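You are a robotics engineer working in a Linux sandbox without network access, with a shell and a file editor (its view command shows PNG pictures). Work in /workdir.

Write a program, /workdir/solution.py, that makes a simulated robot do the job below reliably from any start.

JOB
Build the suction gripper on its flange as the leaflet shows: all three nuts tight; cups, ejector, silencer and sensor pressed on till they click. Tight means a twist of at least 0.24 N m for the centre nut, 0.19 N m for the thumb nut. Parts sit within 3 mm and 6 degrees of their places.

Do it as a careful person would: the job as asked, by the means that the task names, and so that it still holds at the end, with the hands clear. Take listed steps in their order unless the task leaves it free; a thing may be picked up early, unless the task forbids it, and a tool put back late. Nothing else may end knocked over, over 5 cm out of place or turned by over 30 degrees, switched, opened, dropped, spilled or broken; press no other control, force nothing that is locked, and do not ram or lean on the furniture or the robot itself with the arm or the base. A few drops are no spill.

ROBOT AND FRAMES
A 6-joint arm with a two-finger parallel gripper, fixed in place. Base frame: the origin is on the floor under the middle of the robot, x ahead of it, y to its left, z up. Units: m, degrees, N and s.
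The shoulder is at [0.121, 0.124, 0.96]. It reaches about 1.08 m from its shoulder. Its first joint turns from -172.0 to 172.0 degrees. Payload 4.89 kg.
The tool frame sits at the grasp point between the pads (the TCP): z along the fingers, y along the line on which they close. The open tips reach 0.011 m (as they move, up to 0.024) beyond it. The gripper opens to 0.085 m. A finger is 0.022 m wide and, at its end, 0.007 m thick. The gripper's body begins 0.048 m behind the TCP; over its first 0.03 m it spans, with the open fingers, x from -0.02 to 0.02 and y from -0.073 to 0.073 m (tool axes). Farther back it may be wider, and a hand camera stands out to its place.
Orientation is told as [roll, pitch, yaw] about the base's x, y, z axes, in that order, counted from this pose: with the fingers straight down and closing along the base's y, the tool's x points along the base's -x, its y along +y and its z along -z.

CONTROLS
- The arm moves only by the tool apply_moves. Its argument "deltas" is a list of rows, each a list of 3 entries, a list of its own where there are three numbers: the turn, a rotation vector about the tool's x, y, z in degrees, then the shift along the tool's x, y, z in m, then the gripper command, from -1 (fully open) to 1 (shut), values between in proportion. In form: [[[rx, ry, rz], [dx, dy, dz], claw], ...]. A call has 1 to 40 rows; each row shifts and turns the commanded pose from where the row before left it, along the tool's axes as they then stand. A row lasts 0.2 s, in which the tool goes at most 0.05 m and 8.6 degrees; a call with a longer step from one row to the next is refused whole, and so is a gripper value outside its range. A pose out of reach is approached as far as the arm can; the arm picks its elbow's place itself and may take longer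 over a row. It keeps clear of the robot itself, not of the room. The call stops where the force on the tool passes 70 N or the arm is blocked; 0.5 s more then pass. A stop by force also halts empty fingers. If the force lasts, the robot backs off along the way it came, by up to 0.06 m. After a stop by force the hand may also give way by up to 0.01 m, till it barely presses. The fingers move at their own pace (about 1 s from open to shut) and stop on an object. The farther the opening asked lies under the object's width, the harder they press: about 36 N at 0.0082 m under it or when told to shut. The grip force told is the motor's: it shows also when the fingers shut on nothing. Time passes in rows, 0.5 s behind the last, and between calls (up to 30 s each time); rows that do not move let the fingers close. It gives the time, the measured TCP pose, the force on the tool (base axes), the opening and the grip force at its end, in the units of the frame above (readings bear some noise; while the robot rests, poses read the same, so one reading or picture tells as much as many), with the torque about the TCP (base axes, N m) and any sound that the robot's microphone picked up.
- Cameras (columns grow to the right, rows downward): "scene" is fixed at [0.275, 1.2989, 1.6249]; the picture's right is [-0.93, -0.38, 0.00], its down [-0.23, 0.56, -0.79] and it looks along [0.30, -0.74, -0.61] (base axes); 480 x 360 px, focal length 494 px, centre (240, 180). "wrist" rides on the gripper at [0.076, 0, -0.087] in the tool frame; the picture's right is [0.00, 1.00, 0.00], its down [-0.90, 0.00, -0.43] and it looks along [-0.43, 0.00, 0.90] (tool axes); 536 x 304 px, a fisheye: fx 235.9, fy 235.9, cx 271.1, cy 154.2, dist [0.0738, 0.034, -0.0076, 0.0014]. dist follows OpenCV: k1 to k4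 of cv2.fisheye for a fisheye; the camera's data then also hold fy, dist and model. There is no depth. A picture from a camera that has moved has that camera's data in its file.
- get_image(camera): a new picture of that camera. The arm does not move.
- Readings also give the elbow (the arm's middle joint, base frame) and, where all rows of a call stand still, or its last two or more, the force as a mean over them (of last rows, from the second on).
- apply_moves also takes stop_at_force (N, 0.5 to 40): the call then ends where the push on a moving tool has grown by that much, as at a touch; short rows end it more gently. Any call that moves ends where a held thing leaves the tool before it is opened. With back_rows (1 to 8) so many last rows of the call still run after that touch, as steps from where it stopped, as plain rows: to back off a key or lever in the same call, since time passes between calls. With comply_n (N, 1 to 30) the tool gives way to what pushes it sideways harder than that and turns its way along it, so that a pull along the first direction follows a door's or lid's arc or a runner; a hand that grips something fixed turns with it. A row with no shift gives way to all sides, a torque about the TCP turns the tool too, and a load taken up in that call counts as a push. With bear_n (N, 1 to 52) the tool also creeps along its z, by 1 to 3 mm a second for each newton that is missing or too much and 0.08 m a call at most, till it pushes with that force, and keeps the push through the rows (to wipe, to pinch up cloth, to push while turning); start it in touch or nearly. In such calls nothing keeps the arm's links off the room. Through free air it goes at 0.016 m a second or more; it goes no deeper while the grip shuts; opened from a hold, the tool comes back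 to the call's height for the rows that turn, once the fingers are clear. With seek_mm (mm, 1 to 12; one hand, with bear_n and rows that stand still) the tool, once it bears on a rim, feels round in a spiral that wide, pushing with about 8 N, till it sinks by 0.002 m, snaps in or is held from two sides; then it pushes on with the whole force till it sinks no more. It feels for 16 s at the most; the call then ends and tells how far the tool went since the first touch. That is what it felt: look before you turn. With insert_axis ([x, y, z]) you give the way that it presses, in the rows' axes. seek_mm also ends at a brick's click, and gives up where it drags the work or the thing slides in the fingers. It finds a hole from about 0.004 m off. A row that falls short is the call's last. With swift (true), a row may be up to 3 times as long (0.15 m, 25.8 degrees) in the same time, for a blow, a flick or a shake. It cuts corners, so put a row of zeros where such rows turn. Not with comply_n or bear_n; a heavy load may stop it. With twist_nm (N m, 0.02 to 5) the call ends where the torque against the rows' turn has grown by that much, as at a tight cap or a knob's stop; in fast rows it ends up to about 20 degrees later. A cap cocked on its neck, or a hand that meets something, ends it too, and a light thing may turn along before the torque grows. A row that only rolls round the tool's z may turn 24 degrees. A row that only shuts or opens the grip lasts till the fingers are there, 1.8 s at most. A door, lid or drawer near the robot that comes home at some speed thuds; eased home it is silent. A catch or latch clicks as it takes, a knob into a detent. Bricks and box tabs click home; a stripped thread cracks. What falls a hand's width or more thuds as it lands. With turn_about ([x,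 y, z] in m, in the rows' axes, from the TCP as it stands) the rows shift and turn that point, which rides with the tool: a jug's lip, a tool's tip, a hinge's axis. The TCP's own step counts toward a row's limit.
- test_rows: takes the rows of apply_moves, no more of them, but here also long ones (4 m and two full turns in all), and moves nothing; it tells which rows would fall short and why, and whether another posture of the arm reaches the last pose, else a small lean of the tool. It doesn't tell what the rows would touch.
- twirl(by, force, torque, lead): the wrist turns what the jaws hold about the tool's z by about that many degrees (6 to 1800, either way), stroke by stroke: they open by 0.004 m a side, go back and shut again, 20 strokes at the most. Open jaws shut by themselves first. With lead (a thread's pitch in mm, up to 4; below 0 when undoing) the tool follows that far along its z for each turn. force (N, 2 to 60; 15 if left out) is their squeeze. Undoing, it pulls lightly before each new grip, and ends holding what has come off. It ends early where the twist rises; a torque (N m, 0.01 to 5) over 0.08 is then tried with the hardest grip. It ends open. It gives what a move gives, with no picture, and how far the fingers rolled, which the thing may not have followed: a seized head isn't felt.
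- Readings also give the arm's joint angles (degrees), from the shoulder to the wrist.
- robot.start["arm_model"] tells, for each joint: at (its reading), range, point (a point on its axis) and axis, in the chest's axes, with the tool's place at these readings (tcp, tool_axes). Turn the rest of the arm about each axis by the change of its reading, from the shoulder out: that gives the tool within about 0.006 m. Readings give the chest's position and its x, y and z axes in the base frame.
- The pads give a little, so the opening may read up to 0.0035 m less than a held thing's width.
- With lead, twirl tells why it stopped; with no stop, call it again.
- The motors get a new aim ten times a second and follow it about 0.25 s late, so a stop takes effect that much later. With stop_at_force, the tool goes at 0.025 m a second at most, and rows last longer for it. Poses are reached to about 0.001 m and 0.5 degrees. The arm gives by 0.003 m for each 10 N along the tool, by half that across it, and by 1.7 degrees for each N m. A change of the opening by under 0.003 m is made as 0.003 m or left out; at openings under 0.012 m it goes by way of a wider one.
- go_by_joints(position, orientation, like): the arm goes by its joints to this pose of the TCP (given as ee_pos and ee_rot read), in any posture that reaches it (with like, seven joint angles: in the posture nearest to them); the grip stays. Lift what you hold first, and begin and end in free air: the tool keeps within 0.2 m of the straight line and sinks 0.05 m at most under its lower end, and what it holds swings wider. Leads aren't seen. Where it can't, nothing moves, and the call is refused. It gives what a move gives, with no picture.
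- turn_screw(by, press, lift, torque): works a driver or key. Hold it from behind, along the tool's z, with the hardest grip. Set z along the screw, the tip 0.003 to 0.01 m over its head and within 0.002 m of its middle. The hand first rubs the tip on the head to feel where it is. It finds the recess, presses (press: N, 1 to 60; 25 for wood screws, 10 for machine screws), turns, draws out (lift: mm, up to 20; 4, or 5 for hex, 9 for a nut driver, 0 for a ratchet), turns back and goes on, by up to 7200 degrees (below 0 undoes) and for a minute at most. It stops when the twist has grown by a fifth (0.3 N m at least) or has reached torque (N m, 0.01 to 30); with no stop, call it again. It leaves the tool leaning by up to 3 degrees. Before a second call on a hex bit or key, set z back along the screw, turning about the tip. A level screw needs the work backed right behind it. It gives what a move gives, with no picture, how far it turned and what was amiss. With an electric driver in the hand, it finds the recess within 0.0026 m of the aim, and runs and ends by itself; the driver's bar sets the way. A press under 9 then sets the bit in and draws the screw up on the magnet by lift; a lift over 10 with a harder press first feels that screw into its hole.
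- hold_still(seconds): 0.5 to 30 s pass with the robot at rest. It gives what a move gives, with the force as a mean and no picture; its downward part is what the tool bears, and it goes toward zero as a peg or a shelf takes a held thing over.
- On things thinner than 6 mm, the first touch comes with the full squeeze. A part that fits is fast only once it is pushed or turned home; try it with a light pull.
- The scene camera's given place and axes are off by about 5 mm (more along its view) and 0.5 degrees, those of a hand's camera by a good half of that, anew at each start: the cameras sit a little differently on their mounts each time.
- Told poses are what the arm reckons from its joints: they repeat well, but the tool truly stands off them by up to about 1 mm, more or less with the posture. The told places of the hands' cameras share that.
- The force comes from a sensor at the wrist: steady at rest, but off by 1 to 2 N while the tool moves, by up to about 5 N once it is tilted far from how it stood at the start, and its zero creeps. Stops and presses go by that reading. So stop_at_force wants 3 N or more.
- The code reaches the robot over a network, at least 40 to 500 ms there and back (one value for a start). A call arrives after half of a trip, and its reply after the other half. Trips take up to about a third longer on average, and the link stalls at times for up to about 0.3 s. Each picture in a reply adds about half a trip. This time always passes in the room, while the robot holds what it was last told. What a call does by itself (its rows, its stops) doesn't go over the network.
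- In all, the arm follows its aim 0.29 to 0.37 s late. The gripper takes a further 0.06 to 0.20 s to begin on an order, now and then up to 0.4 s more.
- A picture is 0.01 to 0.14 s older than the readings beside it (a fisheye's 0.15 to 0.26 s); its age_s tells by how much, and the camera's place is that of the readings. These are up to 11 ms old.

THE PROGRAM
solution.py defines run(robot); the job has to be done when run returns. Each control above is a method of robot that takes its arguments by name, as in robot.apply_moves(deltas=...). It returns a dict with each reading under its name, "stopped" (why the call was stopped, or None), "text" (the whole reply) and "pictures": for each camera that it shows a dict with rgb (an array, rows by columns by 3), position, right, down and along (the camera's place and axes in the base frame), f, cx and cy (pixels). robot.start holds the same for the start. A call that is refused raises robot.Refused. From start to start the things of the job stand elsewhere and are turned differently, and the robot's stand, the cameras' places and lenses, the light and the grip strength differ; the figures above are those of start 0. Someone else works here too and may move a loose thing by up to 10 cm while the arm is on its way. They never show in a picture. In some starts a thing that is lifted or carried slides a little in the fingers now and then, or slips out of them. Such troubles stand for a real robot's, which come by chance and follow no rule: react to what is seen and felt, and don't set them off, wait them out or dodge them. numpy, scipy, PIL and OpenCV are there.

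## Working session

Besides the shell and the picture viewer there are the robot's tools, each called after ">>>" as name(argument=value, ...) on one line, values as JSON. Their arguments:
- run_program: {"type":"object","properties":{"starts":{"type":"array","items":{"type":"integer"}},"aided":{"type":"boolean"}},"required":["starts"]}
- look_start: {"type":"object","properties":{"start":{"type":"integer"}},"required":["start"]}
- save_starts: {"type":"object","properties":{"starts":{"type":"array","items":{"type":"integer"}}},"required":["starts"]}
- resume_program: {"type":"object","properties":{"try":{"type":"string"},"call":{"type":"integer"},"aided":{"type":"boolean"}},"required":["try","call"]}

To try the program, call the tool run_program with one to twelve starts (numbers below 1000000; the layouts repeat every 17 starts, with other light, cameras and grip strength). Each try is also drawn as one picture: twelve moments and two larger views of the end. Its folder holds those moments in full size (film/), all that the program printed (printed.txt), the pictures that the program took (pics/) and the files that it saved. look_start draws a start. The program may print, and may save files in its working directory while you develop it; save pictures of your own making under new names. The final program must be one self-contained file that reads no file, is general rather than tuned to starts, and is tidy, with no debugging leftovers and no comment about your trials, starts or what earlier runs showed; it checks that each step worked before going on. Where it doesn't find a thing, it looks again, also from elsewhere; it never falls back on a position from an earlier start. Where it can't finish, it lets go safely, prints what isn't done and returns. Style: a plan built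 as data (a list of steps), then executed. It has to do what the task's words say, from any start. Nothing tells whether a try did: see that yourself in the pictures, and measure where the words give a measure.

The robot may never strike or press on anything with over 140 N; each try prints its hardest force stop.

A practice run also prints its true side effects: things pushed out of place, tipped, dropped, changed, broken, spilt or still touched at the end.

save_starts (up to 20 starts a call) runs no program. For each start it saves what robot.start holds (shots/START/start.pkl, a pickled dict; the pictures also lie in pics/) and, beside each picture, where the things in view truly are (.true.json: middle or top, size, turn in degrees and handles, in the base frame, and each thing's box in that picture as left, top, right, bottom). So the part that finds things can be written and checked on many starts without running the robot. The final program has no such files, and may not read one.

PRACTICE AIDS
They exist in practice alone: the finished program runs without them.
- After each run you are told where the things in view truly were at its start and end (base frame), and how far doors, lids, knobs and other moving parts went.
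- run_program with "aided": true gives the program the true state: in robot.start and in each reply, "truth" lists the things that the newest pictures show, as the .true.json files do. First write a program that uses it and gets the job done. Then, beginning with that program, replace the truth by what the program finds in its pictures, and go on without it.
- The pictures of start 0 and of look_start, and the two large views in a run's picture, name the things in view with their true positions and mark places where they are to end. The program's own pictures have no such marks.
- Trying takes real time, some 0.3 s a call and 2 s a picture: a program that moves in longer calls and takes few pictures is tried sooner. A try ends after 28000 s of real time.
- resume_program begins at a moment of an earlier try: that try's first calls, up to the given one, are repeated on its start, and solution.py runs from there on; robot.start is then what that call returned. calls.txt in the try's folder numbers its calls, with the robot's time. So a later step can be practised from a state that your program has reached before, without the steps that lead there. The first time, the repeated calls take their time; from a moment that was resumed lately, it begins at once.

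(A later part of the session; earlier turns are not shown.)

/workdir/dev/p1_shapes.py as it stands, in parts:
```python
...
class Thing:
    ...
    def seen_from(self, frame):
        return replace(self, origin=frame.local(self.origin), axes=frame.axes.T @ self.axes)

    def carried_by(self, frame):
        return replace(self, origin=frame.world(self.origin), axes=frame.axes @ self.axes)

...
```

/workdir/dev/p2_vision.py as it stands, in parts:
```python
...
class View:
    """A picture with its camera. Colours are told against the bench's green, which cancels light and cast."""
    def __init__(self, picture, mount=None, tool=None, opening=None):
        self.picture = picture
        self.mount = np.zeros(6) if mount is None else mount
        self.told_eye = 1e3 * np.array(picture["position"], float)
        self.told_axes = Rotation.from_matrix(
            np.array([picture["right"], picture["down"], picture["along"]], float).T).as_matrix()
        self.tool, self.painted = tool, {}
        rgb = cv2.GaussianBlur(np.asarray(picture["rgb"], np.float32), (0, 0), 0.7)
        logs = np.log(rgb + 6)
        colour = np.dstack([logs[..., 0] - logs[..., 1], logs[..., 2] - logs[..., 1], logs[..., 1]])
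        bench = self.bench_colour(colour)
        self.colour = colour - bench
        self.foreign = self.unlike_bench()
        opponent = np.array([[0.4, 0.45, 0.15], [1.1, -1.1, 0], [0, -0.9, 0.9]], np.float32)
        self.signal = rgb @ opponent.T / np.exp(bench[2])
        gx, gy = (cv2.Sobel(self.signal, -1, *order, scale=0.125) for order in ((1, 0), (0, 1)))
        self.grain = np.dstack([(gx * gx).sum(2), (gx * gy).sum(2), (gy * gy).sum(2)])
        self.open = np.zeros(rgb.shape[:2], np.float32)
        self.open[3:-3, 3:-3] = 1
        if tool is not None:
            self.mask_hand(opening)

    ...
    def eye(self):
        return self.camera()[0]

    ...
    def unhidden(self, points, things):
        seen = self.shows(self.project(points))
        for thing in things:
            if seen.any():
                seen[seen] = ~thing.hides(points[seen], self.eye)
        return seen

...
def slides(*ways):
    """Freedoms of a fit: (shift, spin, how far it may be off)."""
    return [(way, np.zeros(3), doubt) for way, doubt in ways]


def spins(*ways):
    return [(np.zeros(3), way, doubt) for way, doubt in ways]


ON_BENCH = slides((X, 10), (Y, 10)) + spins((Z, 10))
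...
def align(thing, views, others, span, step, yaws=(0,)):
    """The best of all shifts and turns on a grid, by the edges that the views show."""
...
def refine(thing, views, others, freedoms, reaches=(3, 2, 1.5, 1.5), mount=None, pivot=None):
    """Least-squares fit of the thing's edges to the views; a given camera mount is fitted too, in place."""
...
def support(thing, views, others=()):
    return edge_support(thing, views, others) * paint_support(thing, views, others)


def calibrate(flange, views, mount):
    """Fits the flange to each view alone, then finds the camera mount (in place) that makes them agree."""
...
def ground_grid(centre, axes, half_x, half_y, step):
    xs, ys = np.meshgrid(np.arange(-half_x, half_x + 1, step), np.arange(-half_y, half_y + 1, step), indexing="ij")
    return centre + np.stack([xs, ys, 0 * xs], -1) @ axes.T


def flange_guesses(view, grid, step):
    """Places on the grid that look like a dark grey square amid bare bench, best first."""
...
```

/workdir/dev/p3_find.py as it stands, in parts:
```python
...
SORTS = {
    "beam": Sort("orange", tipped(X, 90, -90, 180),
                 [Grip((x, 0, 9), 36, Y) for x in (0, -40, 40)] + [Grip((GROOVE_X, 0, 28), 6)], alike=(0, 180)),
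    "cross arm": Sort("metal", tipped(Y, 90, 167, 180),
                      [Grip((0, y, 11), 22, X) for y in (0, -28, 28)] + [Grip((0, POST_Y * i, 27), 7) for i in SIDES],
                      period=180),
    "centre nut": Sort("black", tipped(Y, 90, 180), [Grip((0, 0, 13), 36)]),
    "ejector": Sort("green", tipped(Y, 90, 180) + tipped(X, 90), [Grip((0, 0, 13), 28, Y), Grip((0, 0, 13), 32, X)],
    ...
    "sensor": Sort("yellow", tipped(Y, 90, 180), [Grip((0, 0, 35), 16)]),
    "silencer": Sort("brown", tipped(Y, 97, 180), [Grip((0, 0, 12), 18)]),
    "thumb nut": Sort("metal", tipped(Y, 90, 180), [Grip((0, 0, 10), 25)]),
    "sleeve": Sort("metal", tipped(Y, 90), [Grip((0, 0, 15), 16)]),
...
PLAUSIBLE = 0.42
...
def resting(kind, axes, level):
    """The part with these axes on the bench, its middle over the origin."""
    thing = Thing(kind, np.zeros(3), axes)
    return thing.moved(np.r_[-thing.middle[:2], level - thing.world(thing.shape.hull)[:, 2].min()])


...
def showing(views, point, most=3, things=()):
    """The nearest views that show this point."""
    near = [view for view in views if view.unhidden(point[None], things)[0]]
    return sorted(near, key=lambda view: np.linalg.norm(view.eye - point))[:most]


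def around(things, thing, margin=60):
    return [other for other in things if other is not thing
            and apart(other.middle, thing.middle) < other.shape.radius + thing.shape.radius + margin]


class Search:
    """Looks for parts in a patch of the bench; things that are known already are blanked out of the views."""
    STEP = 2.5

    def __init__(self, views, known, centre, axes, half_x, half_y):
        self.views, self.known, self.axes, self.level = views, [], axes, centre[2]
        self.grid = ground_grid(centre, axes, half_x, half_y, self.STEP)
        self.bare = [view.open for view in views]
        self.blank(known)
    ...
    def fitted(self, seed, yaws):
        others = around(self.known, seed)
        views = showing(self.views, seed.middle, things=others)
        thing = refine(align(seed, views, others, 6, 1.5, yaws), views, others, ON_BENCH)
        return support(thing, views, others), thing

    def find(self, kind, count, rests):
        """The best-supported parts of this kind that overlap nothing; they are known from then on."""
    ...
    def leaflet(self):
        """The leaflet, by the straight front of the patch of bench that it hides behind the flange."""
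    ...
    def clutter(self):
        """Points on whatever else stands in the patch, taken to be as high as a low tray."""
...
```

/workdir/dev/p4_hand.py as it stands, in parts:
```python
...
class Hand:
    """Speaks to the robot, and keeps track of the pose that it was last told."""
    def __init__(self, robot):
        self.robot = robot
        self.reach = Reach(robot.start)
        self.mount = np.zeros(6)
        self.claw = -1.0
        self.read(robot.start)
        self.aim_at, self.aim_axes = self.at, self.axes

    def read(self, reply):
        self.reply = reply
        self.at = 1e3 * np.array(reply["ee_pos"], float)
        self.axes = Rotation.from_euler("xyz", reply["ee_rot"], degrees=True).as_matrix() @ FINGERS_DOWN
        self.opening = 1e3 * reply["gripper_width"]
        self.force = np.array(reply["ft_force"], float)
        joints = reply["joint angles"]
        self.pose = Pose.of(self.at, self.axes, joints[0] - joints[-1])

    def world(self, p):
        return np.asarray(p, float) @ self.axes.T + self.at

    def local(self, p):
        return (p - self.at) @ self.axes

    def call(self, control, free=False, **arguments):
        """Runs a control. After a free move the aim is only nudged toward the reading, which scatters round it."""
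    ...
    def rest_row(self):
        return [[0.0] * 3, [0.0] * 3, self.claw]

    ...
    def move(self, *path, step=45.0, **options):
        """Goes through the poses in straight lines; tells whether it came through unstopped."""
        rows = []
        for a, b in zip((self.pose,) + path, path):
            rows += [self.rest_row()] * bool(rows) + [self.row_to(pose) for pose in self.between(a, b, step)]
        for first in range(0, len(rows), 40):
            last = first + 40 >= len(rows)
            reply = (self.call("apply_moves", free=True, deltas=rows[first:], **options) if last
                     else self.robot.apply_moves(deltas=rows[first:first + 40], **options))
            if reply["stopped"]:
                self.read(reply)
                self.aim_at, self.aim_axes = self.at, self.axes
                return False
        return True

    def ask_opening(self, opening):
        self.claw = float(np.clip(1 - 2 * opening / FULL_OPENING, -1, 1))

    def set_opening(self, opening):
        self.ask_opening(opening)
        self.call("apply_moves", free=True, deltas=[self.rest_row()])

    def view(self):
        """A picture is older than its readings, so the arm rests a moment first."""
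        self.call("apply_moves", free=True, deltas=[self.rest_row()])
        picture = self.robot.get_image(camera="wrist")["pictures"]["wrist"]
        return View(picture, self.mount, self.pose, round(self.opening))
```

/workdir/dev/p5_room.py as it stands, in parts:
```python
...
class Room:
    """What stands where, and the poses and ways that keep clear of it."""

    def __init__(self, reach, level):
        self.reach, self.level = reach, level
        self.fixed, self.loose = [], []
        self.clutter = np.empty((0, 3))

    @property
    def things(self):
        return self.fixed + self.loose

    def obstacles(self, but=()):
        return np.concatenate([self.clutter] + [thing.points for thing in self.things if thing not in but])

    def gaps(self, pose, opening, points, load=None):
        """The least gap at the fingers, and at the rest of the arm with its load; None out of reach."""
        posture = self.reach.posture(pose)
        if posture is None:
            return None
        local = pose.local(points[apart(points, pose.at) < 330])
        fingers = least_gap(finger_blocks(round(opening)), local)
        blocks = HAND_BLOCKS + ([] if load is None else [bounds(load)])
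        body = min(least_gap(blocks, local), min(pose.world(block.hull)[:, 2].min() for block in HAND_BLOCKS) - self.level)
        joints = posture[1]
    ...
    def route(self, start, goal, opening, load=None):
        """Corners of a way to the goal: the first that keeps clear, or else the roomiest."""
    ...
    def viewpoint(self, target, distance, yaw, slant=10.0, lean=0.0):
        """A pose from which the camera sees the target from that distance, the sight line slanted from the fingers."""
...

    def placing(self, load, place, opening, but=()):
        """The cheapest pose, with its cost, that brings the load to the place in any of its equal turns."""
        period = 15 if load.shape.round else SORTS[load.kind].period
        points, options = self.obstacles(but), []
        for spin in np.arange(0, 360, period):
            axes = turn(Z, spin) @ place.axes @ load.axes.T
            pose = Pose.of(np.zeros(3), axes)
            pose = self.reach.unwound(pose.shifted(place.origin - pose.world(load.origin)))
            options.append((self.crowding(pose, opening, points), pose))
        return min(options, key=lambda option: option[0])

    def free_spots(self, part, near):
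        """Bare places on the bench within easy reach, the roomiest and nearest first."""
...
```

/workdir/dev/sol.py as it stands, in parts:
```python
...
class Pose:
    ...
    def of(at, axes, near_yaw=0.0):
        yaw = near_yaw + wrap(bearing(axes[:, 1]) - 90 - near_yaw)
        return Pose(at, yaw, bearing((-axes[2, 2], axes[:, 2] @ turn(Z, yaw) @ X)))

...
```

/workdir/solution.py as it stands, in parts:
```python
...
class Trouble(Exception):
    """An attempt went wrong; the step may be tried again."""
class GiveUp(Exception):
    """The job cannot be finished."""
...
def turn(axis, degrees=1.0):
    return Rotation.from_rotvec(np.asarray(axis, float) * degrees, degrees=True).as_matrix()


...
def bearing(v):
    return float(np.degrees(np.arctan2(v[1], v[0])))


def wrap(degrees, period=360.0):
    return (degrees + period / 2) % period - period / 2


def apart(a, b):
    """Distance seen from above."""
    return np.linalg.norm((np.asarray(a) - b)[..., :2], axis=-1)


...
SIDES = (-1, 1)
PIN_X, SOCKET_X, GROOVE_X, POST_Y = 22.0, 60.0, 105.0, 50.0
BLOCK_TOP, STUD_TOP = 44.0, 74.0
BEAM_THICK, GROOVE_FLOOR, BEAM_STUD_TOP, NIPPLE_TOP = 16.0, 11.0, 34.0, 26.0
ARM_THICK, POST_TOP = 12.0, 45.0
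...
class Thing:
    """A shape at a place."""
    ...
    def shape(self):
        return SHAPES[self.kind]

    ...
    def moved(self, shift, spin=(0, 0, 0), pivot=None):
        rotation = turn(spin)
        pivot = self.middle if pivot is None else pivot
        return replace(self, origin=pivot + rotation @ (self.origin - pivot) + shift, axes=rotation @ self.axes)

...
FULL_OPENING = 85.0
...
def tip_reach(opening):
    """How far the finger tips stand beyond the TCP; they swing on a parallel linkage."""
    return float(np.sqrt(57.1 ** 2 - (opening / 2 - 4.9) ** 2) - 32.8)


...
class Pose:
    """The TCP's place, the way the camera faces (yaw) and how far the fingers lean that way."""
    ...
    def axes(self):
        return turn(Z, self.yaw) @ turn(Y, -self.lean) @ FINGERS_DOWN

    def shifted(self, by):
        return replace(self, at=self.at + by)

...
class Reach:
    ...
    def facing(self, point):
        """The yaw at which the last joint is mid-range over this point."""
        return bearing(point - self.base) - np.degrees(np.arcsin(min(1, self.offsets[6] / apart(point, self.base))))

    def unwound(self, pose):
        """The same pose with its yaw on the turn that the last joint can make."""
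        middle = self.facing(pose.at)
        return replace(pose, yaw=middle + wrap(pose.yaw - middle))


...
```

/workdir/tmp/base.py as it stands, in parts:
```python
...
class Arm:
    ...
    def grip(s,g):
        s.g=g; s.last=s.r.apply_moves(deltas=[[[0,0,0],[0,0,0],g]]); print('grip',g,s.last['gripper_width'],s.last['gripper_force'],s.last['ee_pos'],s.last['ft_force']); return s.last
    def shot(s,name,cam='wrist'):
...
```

```bash
cd /workdir/dev; cat > p6_job.py <<'E'


# ----------------------------------------------------------------- the plan

@dataclass(frozen=True)
class Step:
    """One part goes onto the part of an earlier step; its seat is told in that part's frame."""
    title: str
    kind: str
    onto: str
    seat: tuple
    entry: float            # the height over its seat at which it first meets its mate
    finish: str = "drop"    # or "screw", "press"
    torque: float = 0.0     # N m


ENDS = {"left": -1, "right": 1}
CORNERS = [(end, side, sign) for end in ENDS for side, sign in (("far", 1), ("near", -1))]
PIN_DEPTH, SLEEVE_HEIGHT = 16.0, 24.0

PLAN = [
    *[Step(f"{end} pin", "pin", "flange", (PIN_X * sign, 0, BLOCK_TOP - PIN_DEPTH), PIN_DEPTH)
      for end, sign in ENDS.items()],
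    Step("beam", "beam", "flange", (0, 0, BLOCK_TOP), STUD_TOP - BLOCK_TOP),
    Step("centre nut", "centre nut", "flange", (0, 0, BLOCK_TOP + BEAM_THICK), 14, "screw", 0.24),
    *[Step(f"{end} cross arm", "cross arm", "beam", (GROOVE_X * sign, 0, GROOVE_FLOOR), BEAM_STUD_TOP - GROOVE_FLOOR)
      for end, sign in ENDS.items()],
    *[Step(f"{end} thumb nut", "thumb nut", "beam", (GROOVE_X * sign, 0, GROOVE_FLOOR + ARM_THICK), 11, "screw", 0.19)
      for end, sign in ENDS.items()],
    *[Step(f"{side} {end} sleeve", "sleeve", f"{end} cross arm", (0, POST_Y * sign, ARM_THICK), POST_TOP - ARM_THICK)
      for end, side, sign in CORNERS],
    *[Step(f"{side} {end} cup", "cup", f"{end} cross arm", (0, POST_Y * sign, ARM_THICK + SLEEVE_HEIGHT), 9, "press")
      for end, side, sign in CORNERS],
    Step("sensor", "sensor", "beam", (-SOCKET_X, 0, BEAM_THICK - 12), 12, "press"),
    Step("ejector", "ejector", "beam", (SOCKET_X, 0, BEAM_THICK), NIPPLE_TOP - BEAM_THICK, "press"),
    Step("silencer", "silencer", "ejector", (0, 0, 27), 7, "press"),
]


# ------------------------------------------------------------------ the work

class Fitter:
    """Carries out the plan."""

    def __init__(self, robot):
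        self.hand = Hand(robot)
        self.reach = self.hand.reach
        self.scene = robot.start["pictures"]["scene"]
        self.room = Room(self.reach, ROUGH_BENCH_HEIGHT)
        self.built = {}
        self.load = None
        self.lost_at = []

    # Moving and looking

    def travel(self, goal):
        opening = max(self.hand.opening, self.hand.asked) if self.load is None else self.hand.opening
        if not self.hand.move(*self.room.route(self.hand.pose, goal, opening, self.load)):
            raise Trouble(f"the way was cut short: {self.hand.reply['stopped']}")

    def look(self, target, distance, yaw=None, **slants):
        self.travel(self.room.viewpoint(target, distance, self.hand.pose.yaw if yaw is None else yaw, **slants))
        return self.hand.view()

    def find_flange(self):
        """Finds the flange, feels its height and calibrates the hand's camera on it."""
        hand, room = self.hand, self.room
        everywhere = ground_grid(np.array([400, 0, room.level + 20]), np.eye(3), 800, 1200, 5)
        for guess in flange_guesses(View(self.scene), everywhere, 5)[:3]:
            first = self.look(guess, 240, self.reach.facing(guess), slant=20)
            closer = flange_guesses(first, ground_grid(guess, np.eye(3), 150, 150, 3), 3)
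            flange = Thing("flange", np.r_[(closer[0] if len(closer) else guess)[:2], room.level])
            flange = align(flange, [first], [], 18, 1.5, np.arange(0, 180, 4))
            flange = refine(flange, [first], [], ON_BENCH + slides((Z, 5)))
            if support(flange, [first]) > PLAUSIBLE:
                break
        else:
            raise GiveUp("the flange was not found")
        if flange.axes[:, 1] @ (flange.origin - self.reach.base) < 0:
            flange = flange.moved(0, 180 * Z)
        views = [first] + [self.look(flange.world((0, 0, 40)), 170, flange.yaw + 90 + way, slant=15)
                           for way in (-90, 90, 0)]
        flange = calibrate(flange, views, hand.mount)
        over = self.reach.unwound(Pose(flange.world((0, 0, STUD_TOP + tip_reach(0) + 16)), flange.yaw + 90))
        hand.set_opening(0)
        hand.move(over)
        if hand.move(over.shifted(-32 * Z), step=2, stop_at_force=4):
            raise GiveUp("the flange's stud was not felt")
        room.level = flange.origin[2] = hand.at[2] - tip_reach(0) - STUD_TOP
        hand.move(over)
        hand.ask_opening(FULL_OPENING)
        hand.move(over.shifted(60 * Z))
        return calibrate(flange, views, hand.mount), views

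    def survey(self, flange, shift=0):
        """Two rows of pictures over the part of the bench round the flange."""
        self.hand.ask_opening(FULL_OPENING)
        return [self.look(flange.world((side * (x + shift), y, 0)), 290, flange.yaw + 90, slant=20, lean=5)
                for side, y in ((1, -110 + shift / 2), (-1, 140 + shift / 2)) for x in range(-400, 401 - shift, 200)]

    def get_bearings(self):
        flange, views = self.find_flange()
        wide = self.survey(flange)
        flange = refine(flange, views + wide, [], ON_BENCH, (4, 3, 2, 2, 1.5, 1.5), mount=self.hand.mount)
        self.built["flange"] = flange
        self.room.fixed = [flange, replace(flange, kind="nest")]
        self.room.fixed.append(Search(wide, self.room.fixed, *self.work_area()).leaflet())
        self.take_stock(wide, *self.work_area())
        note("flange", flange.origin, flange.yaw, "mount", self.hand.mount, "missing", dict(self.missing()))

    def work_area(self):
        flange = self.built["flange"]
        return flange.world((0, 60, 0)), flange.axes, 540, 340

    def missing(self):
        return (Counter(step.kind for step in PLAN if step.title not in self.built)
                - Counter(part.kind for part in self.room.loose))

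    def take_stock(self, views, centre, axes, half_x, half_y):
        """Brings what is known of a patch of the bench up to date with these views."""
        room = self.room

        def within(points):
            return (abs((points - centre) @ axes[:, :2]) < (half_x, half_y)).all(-1)

        for part in [part for part in room.loose if within(part.middle)]:
            others = around(room.things, part)
            near = [view for view in showing(views, part.middle, things=others)
                    if view.unhidden(part.points, others).mean() > 0.5]
            if near:
                room.loose.remove(part)
                score, fit = max((settled(part.moved(0, end * Z), near, others) for end in SORTS[part.kind].alike),
                                 key=lambda fit: fit[0])
                if score > 0.8 * PLAUSIBLE:
                    room.loose.append(fit)
                else:
                    note("lost", part.kind, part.origin, score)
                    self.lost_at.append(part.middle)
        search = Search(views, room.things, centre, axes, half_x, half_y)
        for fallen, (kind, sort) in product((False, True), SORTS.items()):
            if self.missing()[kind]:
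                room.loose += search.find(kind, self.missing()[kind], sort.fallen if fallen else [np.eye(3)])
        room.clutter = np.concatenate([room.clutter[~within(room.clutter)], search.clutter()])

    def on_bench(self, point):
        return np.r_[point[:2], self.room.level]

    def sight(self, kind):
        """A loose part of this kind, just seen from close by."""
        room, flange, surveys = self.room, self.built["flange"], [0, 100]
        for _ in range(8):
            parts = [part for part in room.loose if part.kind == kind]
            if parts:
                part = min(parts, key=lambda part: 1e3 * (not part.upright) + apart(part.middle, self.reach.base))
                self.hand.ask_opening(FULL_OPENING)
                grasps = room.grasps(part)
                view = self.look(part.middle, 150 + 0.5 * part.shape.radius, grasps[0].pose.yaw if grasps else None)
                half = 70 + part.shape.radius
                self.take_stock([view], self.on_bench(part.middle), flange.axes, half, half)
                seen = [p for p in room.loose if p.kind == kind and p is not part and apart(p.middle, part.middle) < 25]
                if seen:
                    note("sight", kind, seen[0].origin, seen[0].yaw, "by", seen[0].origin - part.origin, support(seen[0], [view]))
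                    return seen[0]
            elif self.lost_at:
                place = self.on_bench(self.lost_at.pop())
                self.hand.ask_opening(FULL_OPENING)
                views = [self.look(place + flange.axes @ (side * 70, -20, 0), 290, flange.yaw + 90, slant=12)
                         for side in SIDES]
                self.take_stock(views, place, flange.axes, 220, 180)
            elif surveys:
                self.take_stock(self.survey(flange, surveys.pop(0)), *self.work_area())
            else:
                break
        raise GiveUp(f"a {kind} was not found")

    # Taking and leaving

    def take(self, part, grasp):
        hand, room = self.hand, self.room
        hover = room.hover(grasp.pose, grasp.opening)
        hand.ask_opening(grasp.opening)
        self.travel(hover)
        hand.await_fingers()
        arrived = hand.move(grasp.pose, step=5, stop_at_force=6)
        if not arrived and hand.at[2] > grasp.pose.at[2] + 1.5:
            hand.move(hover)
            raise Trouble(f"the fingers met something over the {part.kind}")
        before = hand.local(part.world(grasp.grip.centre))
        hand.set_opening(0)
        note("take", part.kind, "lean", grasp.pose.lean, "cost", grasp.cost, "off", hand.local(grasp.pose.at), "w", hand.opening, "F", hand.force, hand.reply["gripper_force"])
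        if not grasp.grip.width * 0.6 - 2 < hand.opening < grasp.grip.width + 2.5:
            self.let_go(grasp.opening)
            raise Trouble(f"the {part.kind} was not between the fingers")
        room.loose.remove(part)
        self.load = part.seen_from(hand).moved(-before[1] * Y)
        if grasp.grip.across is not None:
            across = self.load.axes @ grasp.grip.across
            self.load = self.load.moved(0, wrap(90 - bearing(across), 180) * Z, self.load.world(grasp.grip.centre))
        self.grasp = grasp
        self.check_load("gripped")
        if not hand.move(room.hover(hand.pose, hand.opening, self.load), step=20):
            raise Trouble(f"lifting was cut short: {hand.reply['stopped']}")

    def check_load(self, when):
        view, hand = self.hand.view(), self.hand
        held = self.load.carried_by(hand)
        x, y, z = hand.axes.T
        fit = refine(held, [view], [], slides((x, 2), (y, 1), (z, 2)) + spins((y, 3)), (5, 3, 2, 1.5))
        note("  load", when, (fit.middle - held.middle) @ hand.axes, Rotation.from_matrix(fit.axes @ held.axes.T).as_rotvec(degrees=True) @ y,
             "sup", support(held, [view]), support(fit, [view]), "w", hand.opening)
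        keep(when, view, self.load)

    def let_go(self, opening):
        hand = self.hand
        hand.set_opening(opening)
        self.load = None
        hand.move(self.room.hover(hand.pose, opening), step=25)

    def bring_over(self, pose):
        """Comes to rest with the load where this pose would have it."""
        hand = self.hand
        hand.move(pose, step=15)
        for _ in range(2):
            error = (pose.world(self.load.origin) - hand.world(self.load.origin))
            note("  over", error)
            if np.linalg.norm(error[:2]) < 0.45:
                break
            hand.move(hand.pose.shifted(error))

    def relay(self, part, grasps):
        """Sets the part down where it can be taken from straight above, upright or a quarter turn nearer to it."""
        room, hand = self.room, self.hand
        standing = part.axes
        if not part.upright:
            tilt = np.degrees(np.arccos(np.clip(part.axes[2, 2], -1, 1)))
            grasps = room.grasps(part, range(-60, 41, 5), most=60)
        options = []
        for grasp in grasps:
            load = part.seen_from(grasp.pose)
            if not part.upright:
                closing = grasp.pose.axes[:, 1]
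                standing = max((turn(closing, sign * min(tilt, 90 if tilt > 120 else 120)) @ part.axes for sign in SIDES),
                               key=lambda axes: axes[2, 2] - abs(Pose.of(0, axes @ load.axes.T).lean) / 1e3)
                if standing[2, 2] < 0.99 and tilt < 120:
                    continue
            for spot in room.free_spots(part, part.middle)[:1]:
                place = resting(part.kind, standing, room.level).moved(spot * (1, 1, 0))
                cost, pose = room.placing(load, place, grasp.opening, 15, but=[part])
                options.append((grasp.cost + cost, grasp, pose, place))
        cost, grasp, pose, place = min(options, key=lambda option: option[0], default=(np.inf,) * 4)
        if cost > 100:
            raise GiveUp(f"there is no way to take the {part.kind}")
        self.take(part, grasp)
        self.travel(room.hover(pose, hand.opening, self.load))
        self.check_load("relay")
        hand.move(pose.shifted(8 * Z), step=15)
        hand.move(pose.shifted(-3 * Z), step=2, stop_at_force=4)
        note("relay", part.kind, pose.lean, "gap", hand.at[2] - pose.at[2], hand.reply["stopped"])
        put = self.load.carried_by(hand)
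        room.loose.append(resting(part.kind, put.axes, room.level).moved(put.middle * (1, 1, 0)))
        self.let_go(grasp.opening)

    def fetch(self, kind):
        """Ends holding a part of this kind upright, in the grip to mount it with."""
        for _ in range(4):
            part = self.sight(kind)
            grasps = self.room.grasps(part, most=6)
            first = grasps[0] if grasps else None
            if first and part.upright and first.pose.lean == 0 and first.grip is SORTS[kind].grips[0]:
                return self.take(part, first)
            self.relay(part, grasps)
        raise Trouble(f"the {kind} could not be set down for a good grip")

    # Mounting

    def mount(self, step):
        hand, room = self.hand, self.room
        self.fetch(step.kind)
        base = self.built[step.onto]
        seat = Thing(step.kind, base.world(step.seat), base.axes)
        opening = self.grasp.grip.width + 10
        _, pose = room.placing(self.load, seat, opening, 90 if seat.shape.round else SORTS[step.kind].period)
        above = pose.shifted((step.entry + 5) * Z)
        self.travel(room.hover(above.shifted(-15 * Z), hand.opening, self.load))
        self.bring_over(above)
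        self.check_load("over")

        def gap():
            return hand.world(self.load.origin)[2] - seat.origin[2]

        def report(what):
            note("  " + what, "gap", gap(), "xy", (hand.world(self.load.origin) - seat.origin)[:2], "F", hand.force, "w", hand.opening, "|", hand.reply["text"].split("time_s")[0].replace("\n", " "), hand.sound)

        hand.move(hand.aim.shifted((pose.at[2] - hand.aim.at[2] - 2) * Z), step=2, stop_at_force=5)
        report("down")
        if gap() > step.entry - 1.5:
            hand.call("apply_moves", deltas=[hand.rest_row()] * 3, bear_n=12, seek_mm=4)
            report("seek")
            hand.move(hand.aim.shifted((pose.at[2] - hand.aim.at[2] - 2) * Z), step=2, stop_at_force=5)
            report("down")
        if step.finish == "press":
            hand.call("apply_moves", deltas=[hand.rest_row()] * 8, bear_n=28)
            report("press")
        if step.finish == "screw":
            for _ in range(3):
                hand.call("twirl", by=1080, force=15, torque=step.torque + 0.12, lead=1.25 if step.kind == "centre nut" else 1.0)
                report("twirl")
                note(hand.reply["text"])
                if hand.reply["stopped"] or "twist" in hand.reply["text"]:
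                    break
        room.fixed.append(seat)
        self.built[step.title] = seat
        self.let_go(opening)
        hand.ask_opening(FULL_OPENING)
        view = self.look(seat.middle, 130 + 0.6 * seat.shape.radius, slant=25)
        others = around(room.things, seat)
        fit = refine(seat, [view], others, slides((X, 2), (Y, 2), (Z, 2)) + spins((Z, 2)), (5, 3, 2, 1.5))
        note("  done", step.title, (fit.origin - seat.origin) @ seat.axes, wrap(fit.yaw - seat.yaw), "sup", support(seat, [view], others), support(fit, [view], others), "t", hand.reply["time_s"])
        keep("done", view, seat, others)
        if not seat.shape.round:
            seat.axes = refine(seat, [view], others, slides((X, 0.5), (Y, 0.5), (Z, 0.5)) + spins((Z, 2)), (4, 3, 2, 1.5)).axes


ROUGH_BENCH_HEIGHT = 740.0


def run(robot):
    fitter = Fitter(robot)
    try:
        fitter.get_bearings()
        for step in PLAN:
            for _ in range(3):
                try:
                    fitter.mount(step)
                    break
                except Trouble as trouble:
                    note("TROUBLE", step.title, trouble)
                    print(step.title, trouble)
                    if fitter.load is not None:
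                        return
    except GiveUp as reason:
        print("not done:", reason)
E
cat > p9_dev.py <<'E'


import pickle as _pickle
_kept = []
def note(*a):
    f = lambda x: np.array2string(np.round(x, 2), separator=",").replace(" ", "") if isinstance(x, np.ndarray) else f"{x:.2f}" if isinstance(x, float) else str(x)
    with open("log.txt", "a") as o: o.write(" ".join(map(f, a)) + "\n")
def keep(name, view, *things):
    with open("kept.pkl", "ab") as o:
        raw = lambda t: [raw(u) for u in t] if isinstance(t, list) else (t.kind, t.origin, t.axes)
        _pickle.dump((name, view.picture, view.mount.copy(), view.tool.at, view.tool.yaw, view.tool.lean, view.opening, raw(list(things))), o)
E
python - <<'E'
s=open('p3_find.py').read()
s=s.replace('''class Search:''','''def settled(thing, views, others):
    """The thing slid and turned on the bench till it fits, after its support."""
    thing = refine(thing, views, others, ON_BENCH, (5, 3, 2, 1.5))
    return support(thing, views, others), thing


class Search:''')
s=s.replace('''        thing = refine(align(seed, views, others, 6, 1.5, yaws), views, others, ON_BENCH)
        return support(thing, views, others), thing
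''','''        return settled(align(seed, views, others, 6, 1.5, yaws), views, others)
''')
open('p3_find.py','w').write(s)
s=open('p5_room.py').read()
s=s.replace('''opening, but=()):
        """The cheapest pose, with its cost, that brings the load to the place in any of its equal turns."""
        period = 15 if load.shape.round else SORTS[load.kind].period
''','''opening, period, but=()):
        """The cheapest pose, after its cost, that brings the load to the place, turned by any multiple of the period."""
''')
s=s.replace('''            axes = turn(Z, spin) @ place.axes @ load.axes.T
            pose = Pose.of(np.zeros(3), axes)
            pose = self.reach.unwound(pose.shifted(place.origin - pose.world(load.origin)))
''','''            axes = turn(Z, spin) @ place.axes @ load.axes.T
            pose = Pose.of(np.zeros(3), axes)
            pose = self.reach.unwound(pose.shifted(place.middle - pose.world(load.middle)))
''')
open('p5_room.py','w').write(s)
s=open('p2_vision.py').read()
s=s.replace("self.tool, self.painted = tool, {}","self.tool, self.opening, self.painted = tool, opening, {}")
open('p2_vision.py','w').write(s)
s=open('p4_hand.py').read()
s=s.replace('''    def ask_opening(self, opening):
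        self.claw = float(np.clip(1 - 2 * opening / FULL_OPENING, -1, 1))
''','''    def ask_opening(self, opening):
        """The fingers go there during the next move."""
        self.asked = float(np.clip(opening, 0, FULL_OPENING))

    def await_fingers(self):
        if abs(self.opening - self.asked) > 2.5:
            self.call("apply_moves", free=True, deltas=[self.rest_row()] * 3)
''')
s=s.replace("        self.claw = -1.0\n","        self.asked = FULL_OPENING\n")
s=s.replace('''    def world(self, p):''','''    @property
    def claw(self):
        return 1 - 2 * self.asked / FULL_OPENING

    @property
    def aim(self):
        return Pose.of(self.aim_at, self.aim_axes, self.pose.yaw)

    def world(self, p):''')
s=s.replace('''        joints = reply''','''        self.sound = {k: v for k, v in reply.items() if "sound" in k or "hear" in k}
        joints = reply''')
open('p4_hand.py','w').write(s)
s=open('p6_job.py').read()
s=s.replace('''        self.grasp = grasp
''','''        if self.load.shape.round and part.upright:
            self.load = self.load.moved(0, -self.load.yaw * Z)
        self.grasp = grasp
''').replace("self.load.moved(0, -self.load.yaw * Z)","self.load.moved(0, self.load.axes[:, 2] * bearing(self.load.local(self.load.origin + X)))")
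open('p6_job.py','w').write(s)
E
cat > mk.sh <<'E'
cd /workdir/dev; cat p[0-9]_*.py > ../solution.py; python -c "import ast;ast.parse(open('/workdir/solution.py').read())"
E
sh mk.sh; python -c "
from dbg import *
print(len(PLAN)); s=load(1); print(s.keys()); print(s['text'][:600])"; python -m pyflakes ../solution.py 2>&1 | head
```

```text
19
dict_keys(['stopped', 'text', 'time_s', 'ee_pos', 'ee_rot', 'ft_force', 'ft_torque', 'gripper_width', 'gripper_force', 'joint angles', 'elbow', 'chest position', 'chest axes', 'pictures', 'arm_model'])
time_s: 0.0
ee_pos: [0.2695, 0.3874, 1.0522]
ee_rot: [0.0, 0.0, 0.1]
ft_force: [0.0, 0.0, 0.0]
ft_torque: [0.0, 0.0, 0.0]
gripper_width: 0.0852
gripper_force: 0.1
joint angles: [43.9, -8.5, 0.0, 111.2, 102.7, 90.0, 43.8]
elbow: [0.01, -0.0379, 1.3801]
chest position: [-0.0001, 0.0001, 0.96]
chest axes: [[1.0, 0.0, 0.0], [0.0, 1.0, 0.0], [0.0, 0.0, 1.0]]
python3.13: No module named pyflakes
```

>>> run_program(starts=[1,7])

```text
start 1: the program ran to its end; ended at 1121 s after 416 calls; force stops 0; side effects: none; picture: runs/008_start1/film.png
truly, at the start (base frame, m): dowel pin middle [0.872, 0.26, 0.754], turned -179.0 degrees; gripper beam middle [0.74, 0.377, 0.757], turned 92.0 degrees; cross arm middle [0.595, 0.464, 0.762], turned -96.0 degrees; spacer sleeve middle [0.679, 0.37, 0.752], turned -117.0 degrees; spacer sleeve middle [0.561, 0.387, 0.752], turned -66.0 degrees; cross arm middle [0.741, 0.567, 0.762], turned -109.0 degrees; spacer sleeve middle [0.502, 0.398, 0.752], turned -89.0 degrees; spacer sleeve middle [0.451, 0.557, 0.752], turned -30.0 degrees; centre nut middle [0.577, 0.663, 0.751], turned -35.0 degrees; thumb nut middle [0.485, 0.633, 0.748], turned -121.0 degrees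; suction cup middle [0.508, 0.333, 0.753], turned 120.0 degrees; suction cup middle [0.508, -0.028, 0.753], turned -74.0 degrees; thumb nut middle [0.483, 0.491, 0.748], turned 102.0 degrees; suction cup middle [0.506, 0.085, 0.753], turned 3.0 degrees; suction cup middle [0.611, 0.169, 0.753], turned 16.0 degrees; vacuum ejector middle [0.589, -0.064, 0.757], turned -104.0 degrees
truly, at the end (base frame, m): dowel pin middle [0.635, 0.263, 0.784], turned -97.0 degrees; gripper beam middle [0.635, 0.284, 0.801], turned -89.0 degrees; cross arm middle [0.633, 0.389, 0.817], turned -91.0 degrees; spacer sleeve middle [0.679, 0.37, 0.752], turned -117.0 degrees; spacer sleeve middle [0.583, 0.39, 0.819], turned -79.0 degrees; cross arm middle [0.636, 0.18, 0.817], turned -89.0 degrees; spacer sleeve middle [0.683, 0.389, 0.819], turned -106.0 degrees; spacer sleeve middle [0.686, 0.181, 0.819], turned -26.0 degrees; centre nut middle [0.635, 0.285, 0.811], turned -97.0 degrees; thumb nut middle [0.636, 0.179, 0.815], turned 170.0 degrees; suction cup middle [0.686, 0.181, 0.844], turned 99.0 degrees; suction cup middle [0.683, 0.389, 0.844], turned -53.0 degrees; thumb nut middle [0.633, 0.389, 0.815], turned 36.0 degrees; suction cup middle [0.583, 0.39, 0.844], turned 10.0 degrees; suction cup middle [0.611, 0.169, 0.753], turned 16.0 degrees; vacuum ejector middle [0.589, -0.064, 0.757], turned -104.0 degrees
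near right sleeve the fingers met something over the sleeve
near right sleeve the fingers met something over the sleeve
near right sleeve the fingers met something over the sleeve
not done: a cup was not found

start 7: the program ran to its end; ended at 102 s after 77 calls; force stops 0; side effects: none; picture: runs/008_start7/film.png
truly, at the start (base frame, m): dowel pin middle [0.567, -0.505, 0.754], turned -150.0 degrees; dowel pin middle [0.6, -0.347, 0.754], turned -25.0 degrees; gripper beam middle [0.827, -0.174, 0.757], turned -90.0 degrees; cross arm middle [0.679, 0.141, 0.762], turned -3.0 degrees; spacer sleeve middle [0.767, -0.197, 0.752], turned 162.0 degrees; spacer sleeve middle [0.638, -0.029, 0.752], turned -157.0 degrees; cross arm middle [0.513, 0.04, 0.762], turned -172.0 degrees; spacer sleeve middle [0.783, -0.068, 0.752], turned 74.0 degrees; spacer sleeve middle [0.872, 0.155, 0.752], turned 127.0 degrees; centre nut middle [0.578, 0.164, 0.751], turned 97.0 degrees; thumb nut middle [0.576, 0.021, 0.748], turned 147.0 degrees; suction cup middle [0.503, -0.221, 0.753], turned -28.0 degrees; suction cup middle [0.517, -0.308, 0.753], turned -173.0 degrees; thumb nut middle [0.464, -0.149, 0.748], turned 175.0 degrees; suction cup middle [0.749, -0.262, 0.753], turned -37.0 degrees; suction cup middle [0.577, -0.441, 0.753], turned -159.0 degrees
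truly, at the end (base frame, m): dowel pin middle [0.567, -0.505, 0.754], turned -150.0 degrees; dowel pin middle [0.6, -0.347, 0.754], turned -25.0 degrees; gripper beam middle [0.827, -0.174, 0.757], turned -90.0 degrees; cross arm middle [0.679, 0.141, 0.762], turned -3.0 degrees; spacer sleeve middle [0.767, -0.197, 0.752], turned 162.0 degrees; spacer sleeve middle [0.638, -0.029, 0.752], turned -157.0 degrees; cross arm middle [0.513, 0.04, 0.762], turned -172.0 degrees; spacer sleeve middle [0.783, -0.068, 0.752], turned 74.0 degrees; spacer sleeve middle [0.872, 0.155, 0.752], turned 127.0 degrees; centre nut middle [0.578, 0.164, 0.751], turned 97.0 degrees; thumb nut middle [0.576, 0.021, 0.748], turned 147.0 degrees; suction cup middle [0.503, -0.221, 0.753], turned -28.0 degrees; suction cup middle [0.517, -0.308, 0.753], turned -173.0 degrees; thumb nut middle [0.464, -0.149, 0.748], turned 175.0 degrees; suction cup middle [0.749, -0.262, 0.753], turned -37.0 degrees; suction cup middle [0.577, -0.441, 0.753], turned -159.0 degrees
not done: a pin was not found
```

```bash
cd /workdir/runs; cat 008_start7/log.txt; echo; cut -c1-260 008_start1/log.txt | head -120
```

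```text
flange [633.94,-165.67,739.31] -90.01 mount [0.64,1.39,-2.85,0.,0.08,-0.1] missing {}
lost pin [599.33,-348.24,739.01] 0.33
lost pin [565.9,-506.08,739.01] 0.24
lost pin [599.21,-347.88,739.01] 0.32
lost pin [566.23,-505.85,739.01] 0.22
lost pin [599.27,-348.04,739.01] 0.19
lost pin [566.18,-506.,739.01] 0.28

flange [633.73,285.46,740.41] -89.98 mount [-2.55,-0.45,1.87,-0.31,0.41,0.09] missing {}
sight pin [863.2,-42.29,740.11] -180.00 by [0.32,0.04,0.] 0.47
take pin lean 0 cost 0.00 off [0.16,-0.22,0.1] w 8.10 F [0.2,-0.6,1.6] 32.80
  load gripped [-0.24,-0.1,-0.03] -0.97 sup 0.24 0.24 w 8.10
  over [-0.05,-0.08,-0.7]
  load over [-0.85,0.56,-0.32] -1.19 sup 0.01 0.08 w 8.10
  down gap 14.90 xy [0.65,-0.42] F [0.3,-1.,2.1] w 8.10 |  {}
  seek gap 1.60 xy [0.9,-0.49] F [-0.1,-0.7,2.2] w 8.10 |  {}
  down gap 1.60 xy [1.,-0.49] F [-0.1,-0.5,1.3] w 8.10 |  {}
  done left pin [-0.67,0.35,0.43] -0.00 sup 0.07 0.08 t 99.80
sight pin [871.18,260.02,740.11] -180.00 by [0.49,0.13,0.] 0.43
take pin lean 0 cost 0.00 off [0.62,0.11,0.39] w 8.10 F [0.3,-0.6,0.9] 33.40
  load gripped [-0.41,0.06,-0.16] -0.65 sup 0.13 0.16 w 8.10
  over [0.24,0.85,-0.7]
  over [-0.46,-0.45,-0.5]
  load over [-1.28,0.54,-0.44] -0.97 sup 0.01 0.24 w 8.10
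  down gap 15.60 xy [0.59,0.75] F [0.1,-1.,0.9] w 8.10 |  {}
  seek gap 1.21 xy [0.79,-0.95] F [0.4,-0.7,3.] w 8.10 |  {}
  down gap 1.21 xy [0.79,-0.95] F [0.2,-0.5,2.] w 8.10 |  {}
  done right pin [-0.6,0.12,0.34] -0.00 sup 0.09 0.15 t 131.70
sight beam [738.78,378.33,740.41] 91.72 by [-0.08,0.46,0.] 0.75
take beam lean 0 cost 0.81 off [0.27,0.02,0.11] w 36.00 F [-0.5,-1.,0.7] 33.20
  load gripped [-0.24,0.86,-0.34] -0.16 sup 0.18 0.72 w 36.00
  over [0.28,-0.16,0.1]
  load over [-0.1,-0.73,-0.19] -0.06 sup 0.25 0.77 w 36.00
  down gap 13.10 xy [0.39,0.06] F [0.,-1.,-2.9] w 36.00 |  {}
  done beam [0.98,-0.31,0.37] -0.02 sup 0.40 0.49 t 158.40
sight centre nut [575.26,663.33,740.41] -179.97 by [-0.15,-0.12,0.] 0.76
take centre nut lean 0 cost 0.00 off [0.29,0.18,-0.29] w 35.20 F [-0.3,-1.4,1.4] 32.30
  load gripped [-1.55,0.57,1.1] -0.08 sup 0.32 0.57 w 35.20
  over [-0.67,0.12,0.9]
  over [-0.77,-0.38,-0.3]
  load over [-1.53,0.23,1.16] -0.46 sup 0.31 0.50 w 35.20
  down gap 7.20 xy [0.13,0.14] F [-0.1,-1.,0.9] w 34.80 |  {}
  twirl gap 5.21 xy [1.22,0.1] F [0.2,-0.9,0.4] w 52.40 |  {}
time_s: 247.9
ee_pos: [0.6343, 0.2853, 0.8361]
ee_rot: [0.5, 0.5, -140.2]
ft_force: [0.2, -0.9, 0.4]
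mean force: [0.05, -1.1, 0.35]
ft_torque: [0.13, 0.01, -0.01]
gripper_width: 0.0524
gripper_force: 0.0
joint angles: [14.5, 31.1, 0.0, 97.9, 129.7, 90.3, 154.6]
elbow: [0.2709, 0.062, 1.324]
chest position: [-0.0001, 0.0001, 0.96]
chest axes: [[1.0, 0.0, 0.0], [0.0, 1.0, 0.0], [0.0, 0.0, 1.0]]
fingers rolled: 1040.0
strokes: 7
  twirl gap 3.01 xy [1.08,0.28] F [0.6,-0.8,0.7] w 51.20 |  {}
time_s: 316.2
ee_pos: [0.6343, 0.2854, 0.8339]
ee_rot: [0.2, 0.4, -140.6]
ft_force: [0.6, -0.8, 0.7]
mean force: [0.62, -0.91, 0.86]
ft_torque: [0.11, 0.09, -0.01]
gripper_width: 0.0512
gripper_force: 0.0
joint angles: [14.3, 31.4, 0.0, 97.8, 129.6, 90.0, 154.9]
elbow: [0.273, 0.0619, 1.3231]
chest position: [-0.0001, 0.0001, 0.96]
chest axes: [[1.0, 0.0, 0.0], [0.0, 1.0, 0.0], [0.0, 0.0, 1.0]]
fingers rolled: 900.0
strokes: 6
  twirl gap 2.50 xy [1.1,-0.17] F [0.2,-0.3,1.2] w 50.10 |  {}
time_s: 354.4
ee_pos: [0.6345, 0.2855, 0.8334]
ee_rot: [-0.5, -1.2, 19.7]
ft_force: [0.2, -0.3, 1.2]
mean force: [0.02, -0.35, 1.18]
ft_torque: [0.02, 0.03, 0.0]
gripper_width: 0.0501
gripper_force: 0.0
joint angles: [14.5, 31.3, 0.0, 98.3, 130.8, 90.4, -5.2]
elbow: [0.2721, 0.062, 1.3231]
chest position: [-0.0001, 0.0001, 0.96]
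chest axes: [[1.0, 0.0, 0.0], [0.0, 1.0, 0.0], [0.0, 0.0, 1.0]]
fingers rolled: 232.0
strokes: 4
stopped: the twist at the wrist rose to the torque asked for
  done centre nut [-0.,0.86,-1.08] -0.00 sup 0.50 0.59 t 359.60
sight cross arm [593.93,464.18,740.41] 83.49 by [0.17,-0.77,0.] 0.84
take cross arm lean 0 cost 0.41 off [0.48,0.02,-0.28] w 22.00 F [0.5,-0.7,1.9] 33.20
  load gripped [-0.28,0.13,0.05] -0.32 sup 0.69 0.69 w 22.00
  over [0.49,0.29,0.]
  over [-0.31,-0.01,-0.1]
  load over [-0.51,0.,0.22] -0.26 sup 0.64 0.69 w 22.00
  down gap 22.90 xy [0.71,0.35] F [0.1,-0.9,1.2] w 22.00 |  {}
  seek gap -0.00 xy [-2.44,-0.91] F [-0.5,-0.8,1.4] w 22.00 |  {}
  down gap -0.00 xy [-2.29,-0.91] F [-1.6,-1.3,5.8] w 22.00 |  {}
  done left cross arm [0.91,-1.53,-1.] -0.40 sup 0.27 0.80 t 390.00
sight cross arm [740.03,566.91,740.41] 71.26 by [-0.32,-1.05,0.] 0.87
take cross arm lean 0 cost 0.55 off [-0.28,-0.1,0.02] w 22.00 F [-0.7,-1.2,1.5] 33.00
  load gripped [-0.08,-0.43,-0.09] -0.19 sup 0.50 0.72 w 22.00
  over [0.87,-0.17,0.5]
  over [-0.53,0.38,0.6]
  load over [-0.21,-0.05,-0.19] -0.19 sup 0.71 0.74 w 22.00
  down gap 11.50 xy [0.94,0.14] F [0.3,-0.7,1.7] w 22.00 |  {}
  done right cross arm [0.34,2.06,-0.73] 1.44 sup 0.29 0.79 t 415.30
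sight thumb nut [481.86,491.78,740.41] -180.00 by [-0.03,0.17,0.] 0.77
take thumb nut lean 0 cost 0.00 off [-0.48,0.36,0.5] w 23.10 F [0.3,-0.6,1.5] 33.40
  load gripped [0.47,0.63,0.01] -0.22 sup 0.27 0.42 w 23.10
  over [-0.02,-0.44,0.5]
  load over [0.7,-0.21,-0.35] 0.11 sup 0.46 0.50 w 23.10
  down gap 11.10 xy [0.62,0.57] F [-0.2,-0.9,1.1] w 23.10 |  {}
  seek gap 5.80 xy [-1.08,-0.53] F [-0.2,-0.5,1.7] w 23.10 |  {}
  down gap 5.80 xy [-1.08,-0.53] F [-0.1,-0.4,1.6] w 23.10 |  {}
  twirl gap 2.91 xy [-1.63,-2.04] F [-0.3,-0.5,1.1] w 35.20 |  {}
time_s: 504.4
ee_pos: [0.6327, 0.3892, 0.8396]
ee_rot: [-0.4, -0.9, -129.8]
ft_force: [-0.3, -0.5, 1.1]
mean force: [-0.44, -0.23, 0.92]
ft_torque: [0.06, -0.05, 0.0]
gripper_width: 0.0352
gripper_force: 0.0
joint angles: [23.1, 37.1, 0.0, 86.3, 122.5, 90.1, 152.9]
elbow: [0.293, 0.1071, 1.2991]
chest position: [-0.0001, 0.0001, 0.96]
chest axes: [[1.0, 0.0, 0.0], [0.0, 1.0, 0.0], [0.0, 0.0, 1.0]]
```

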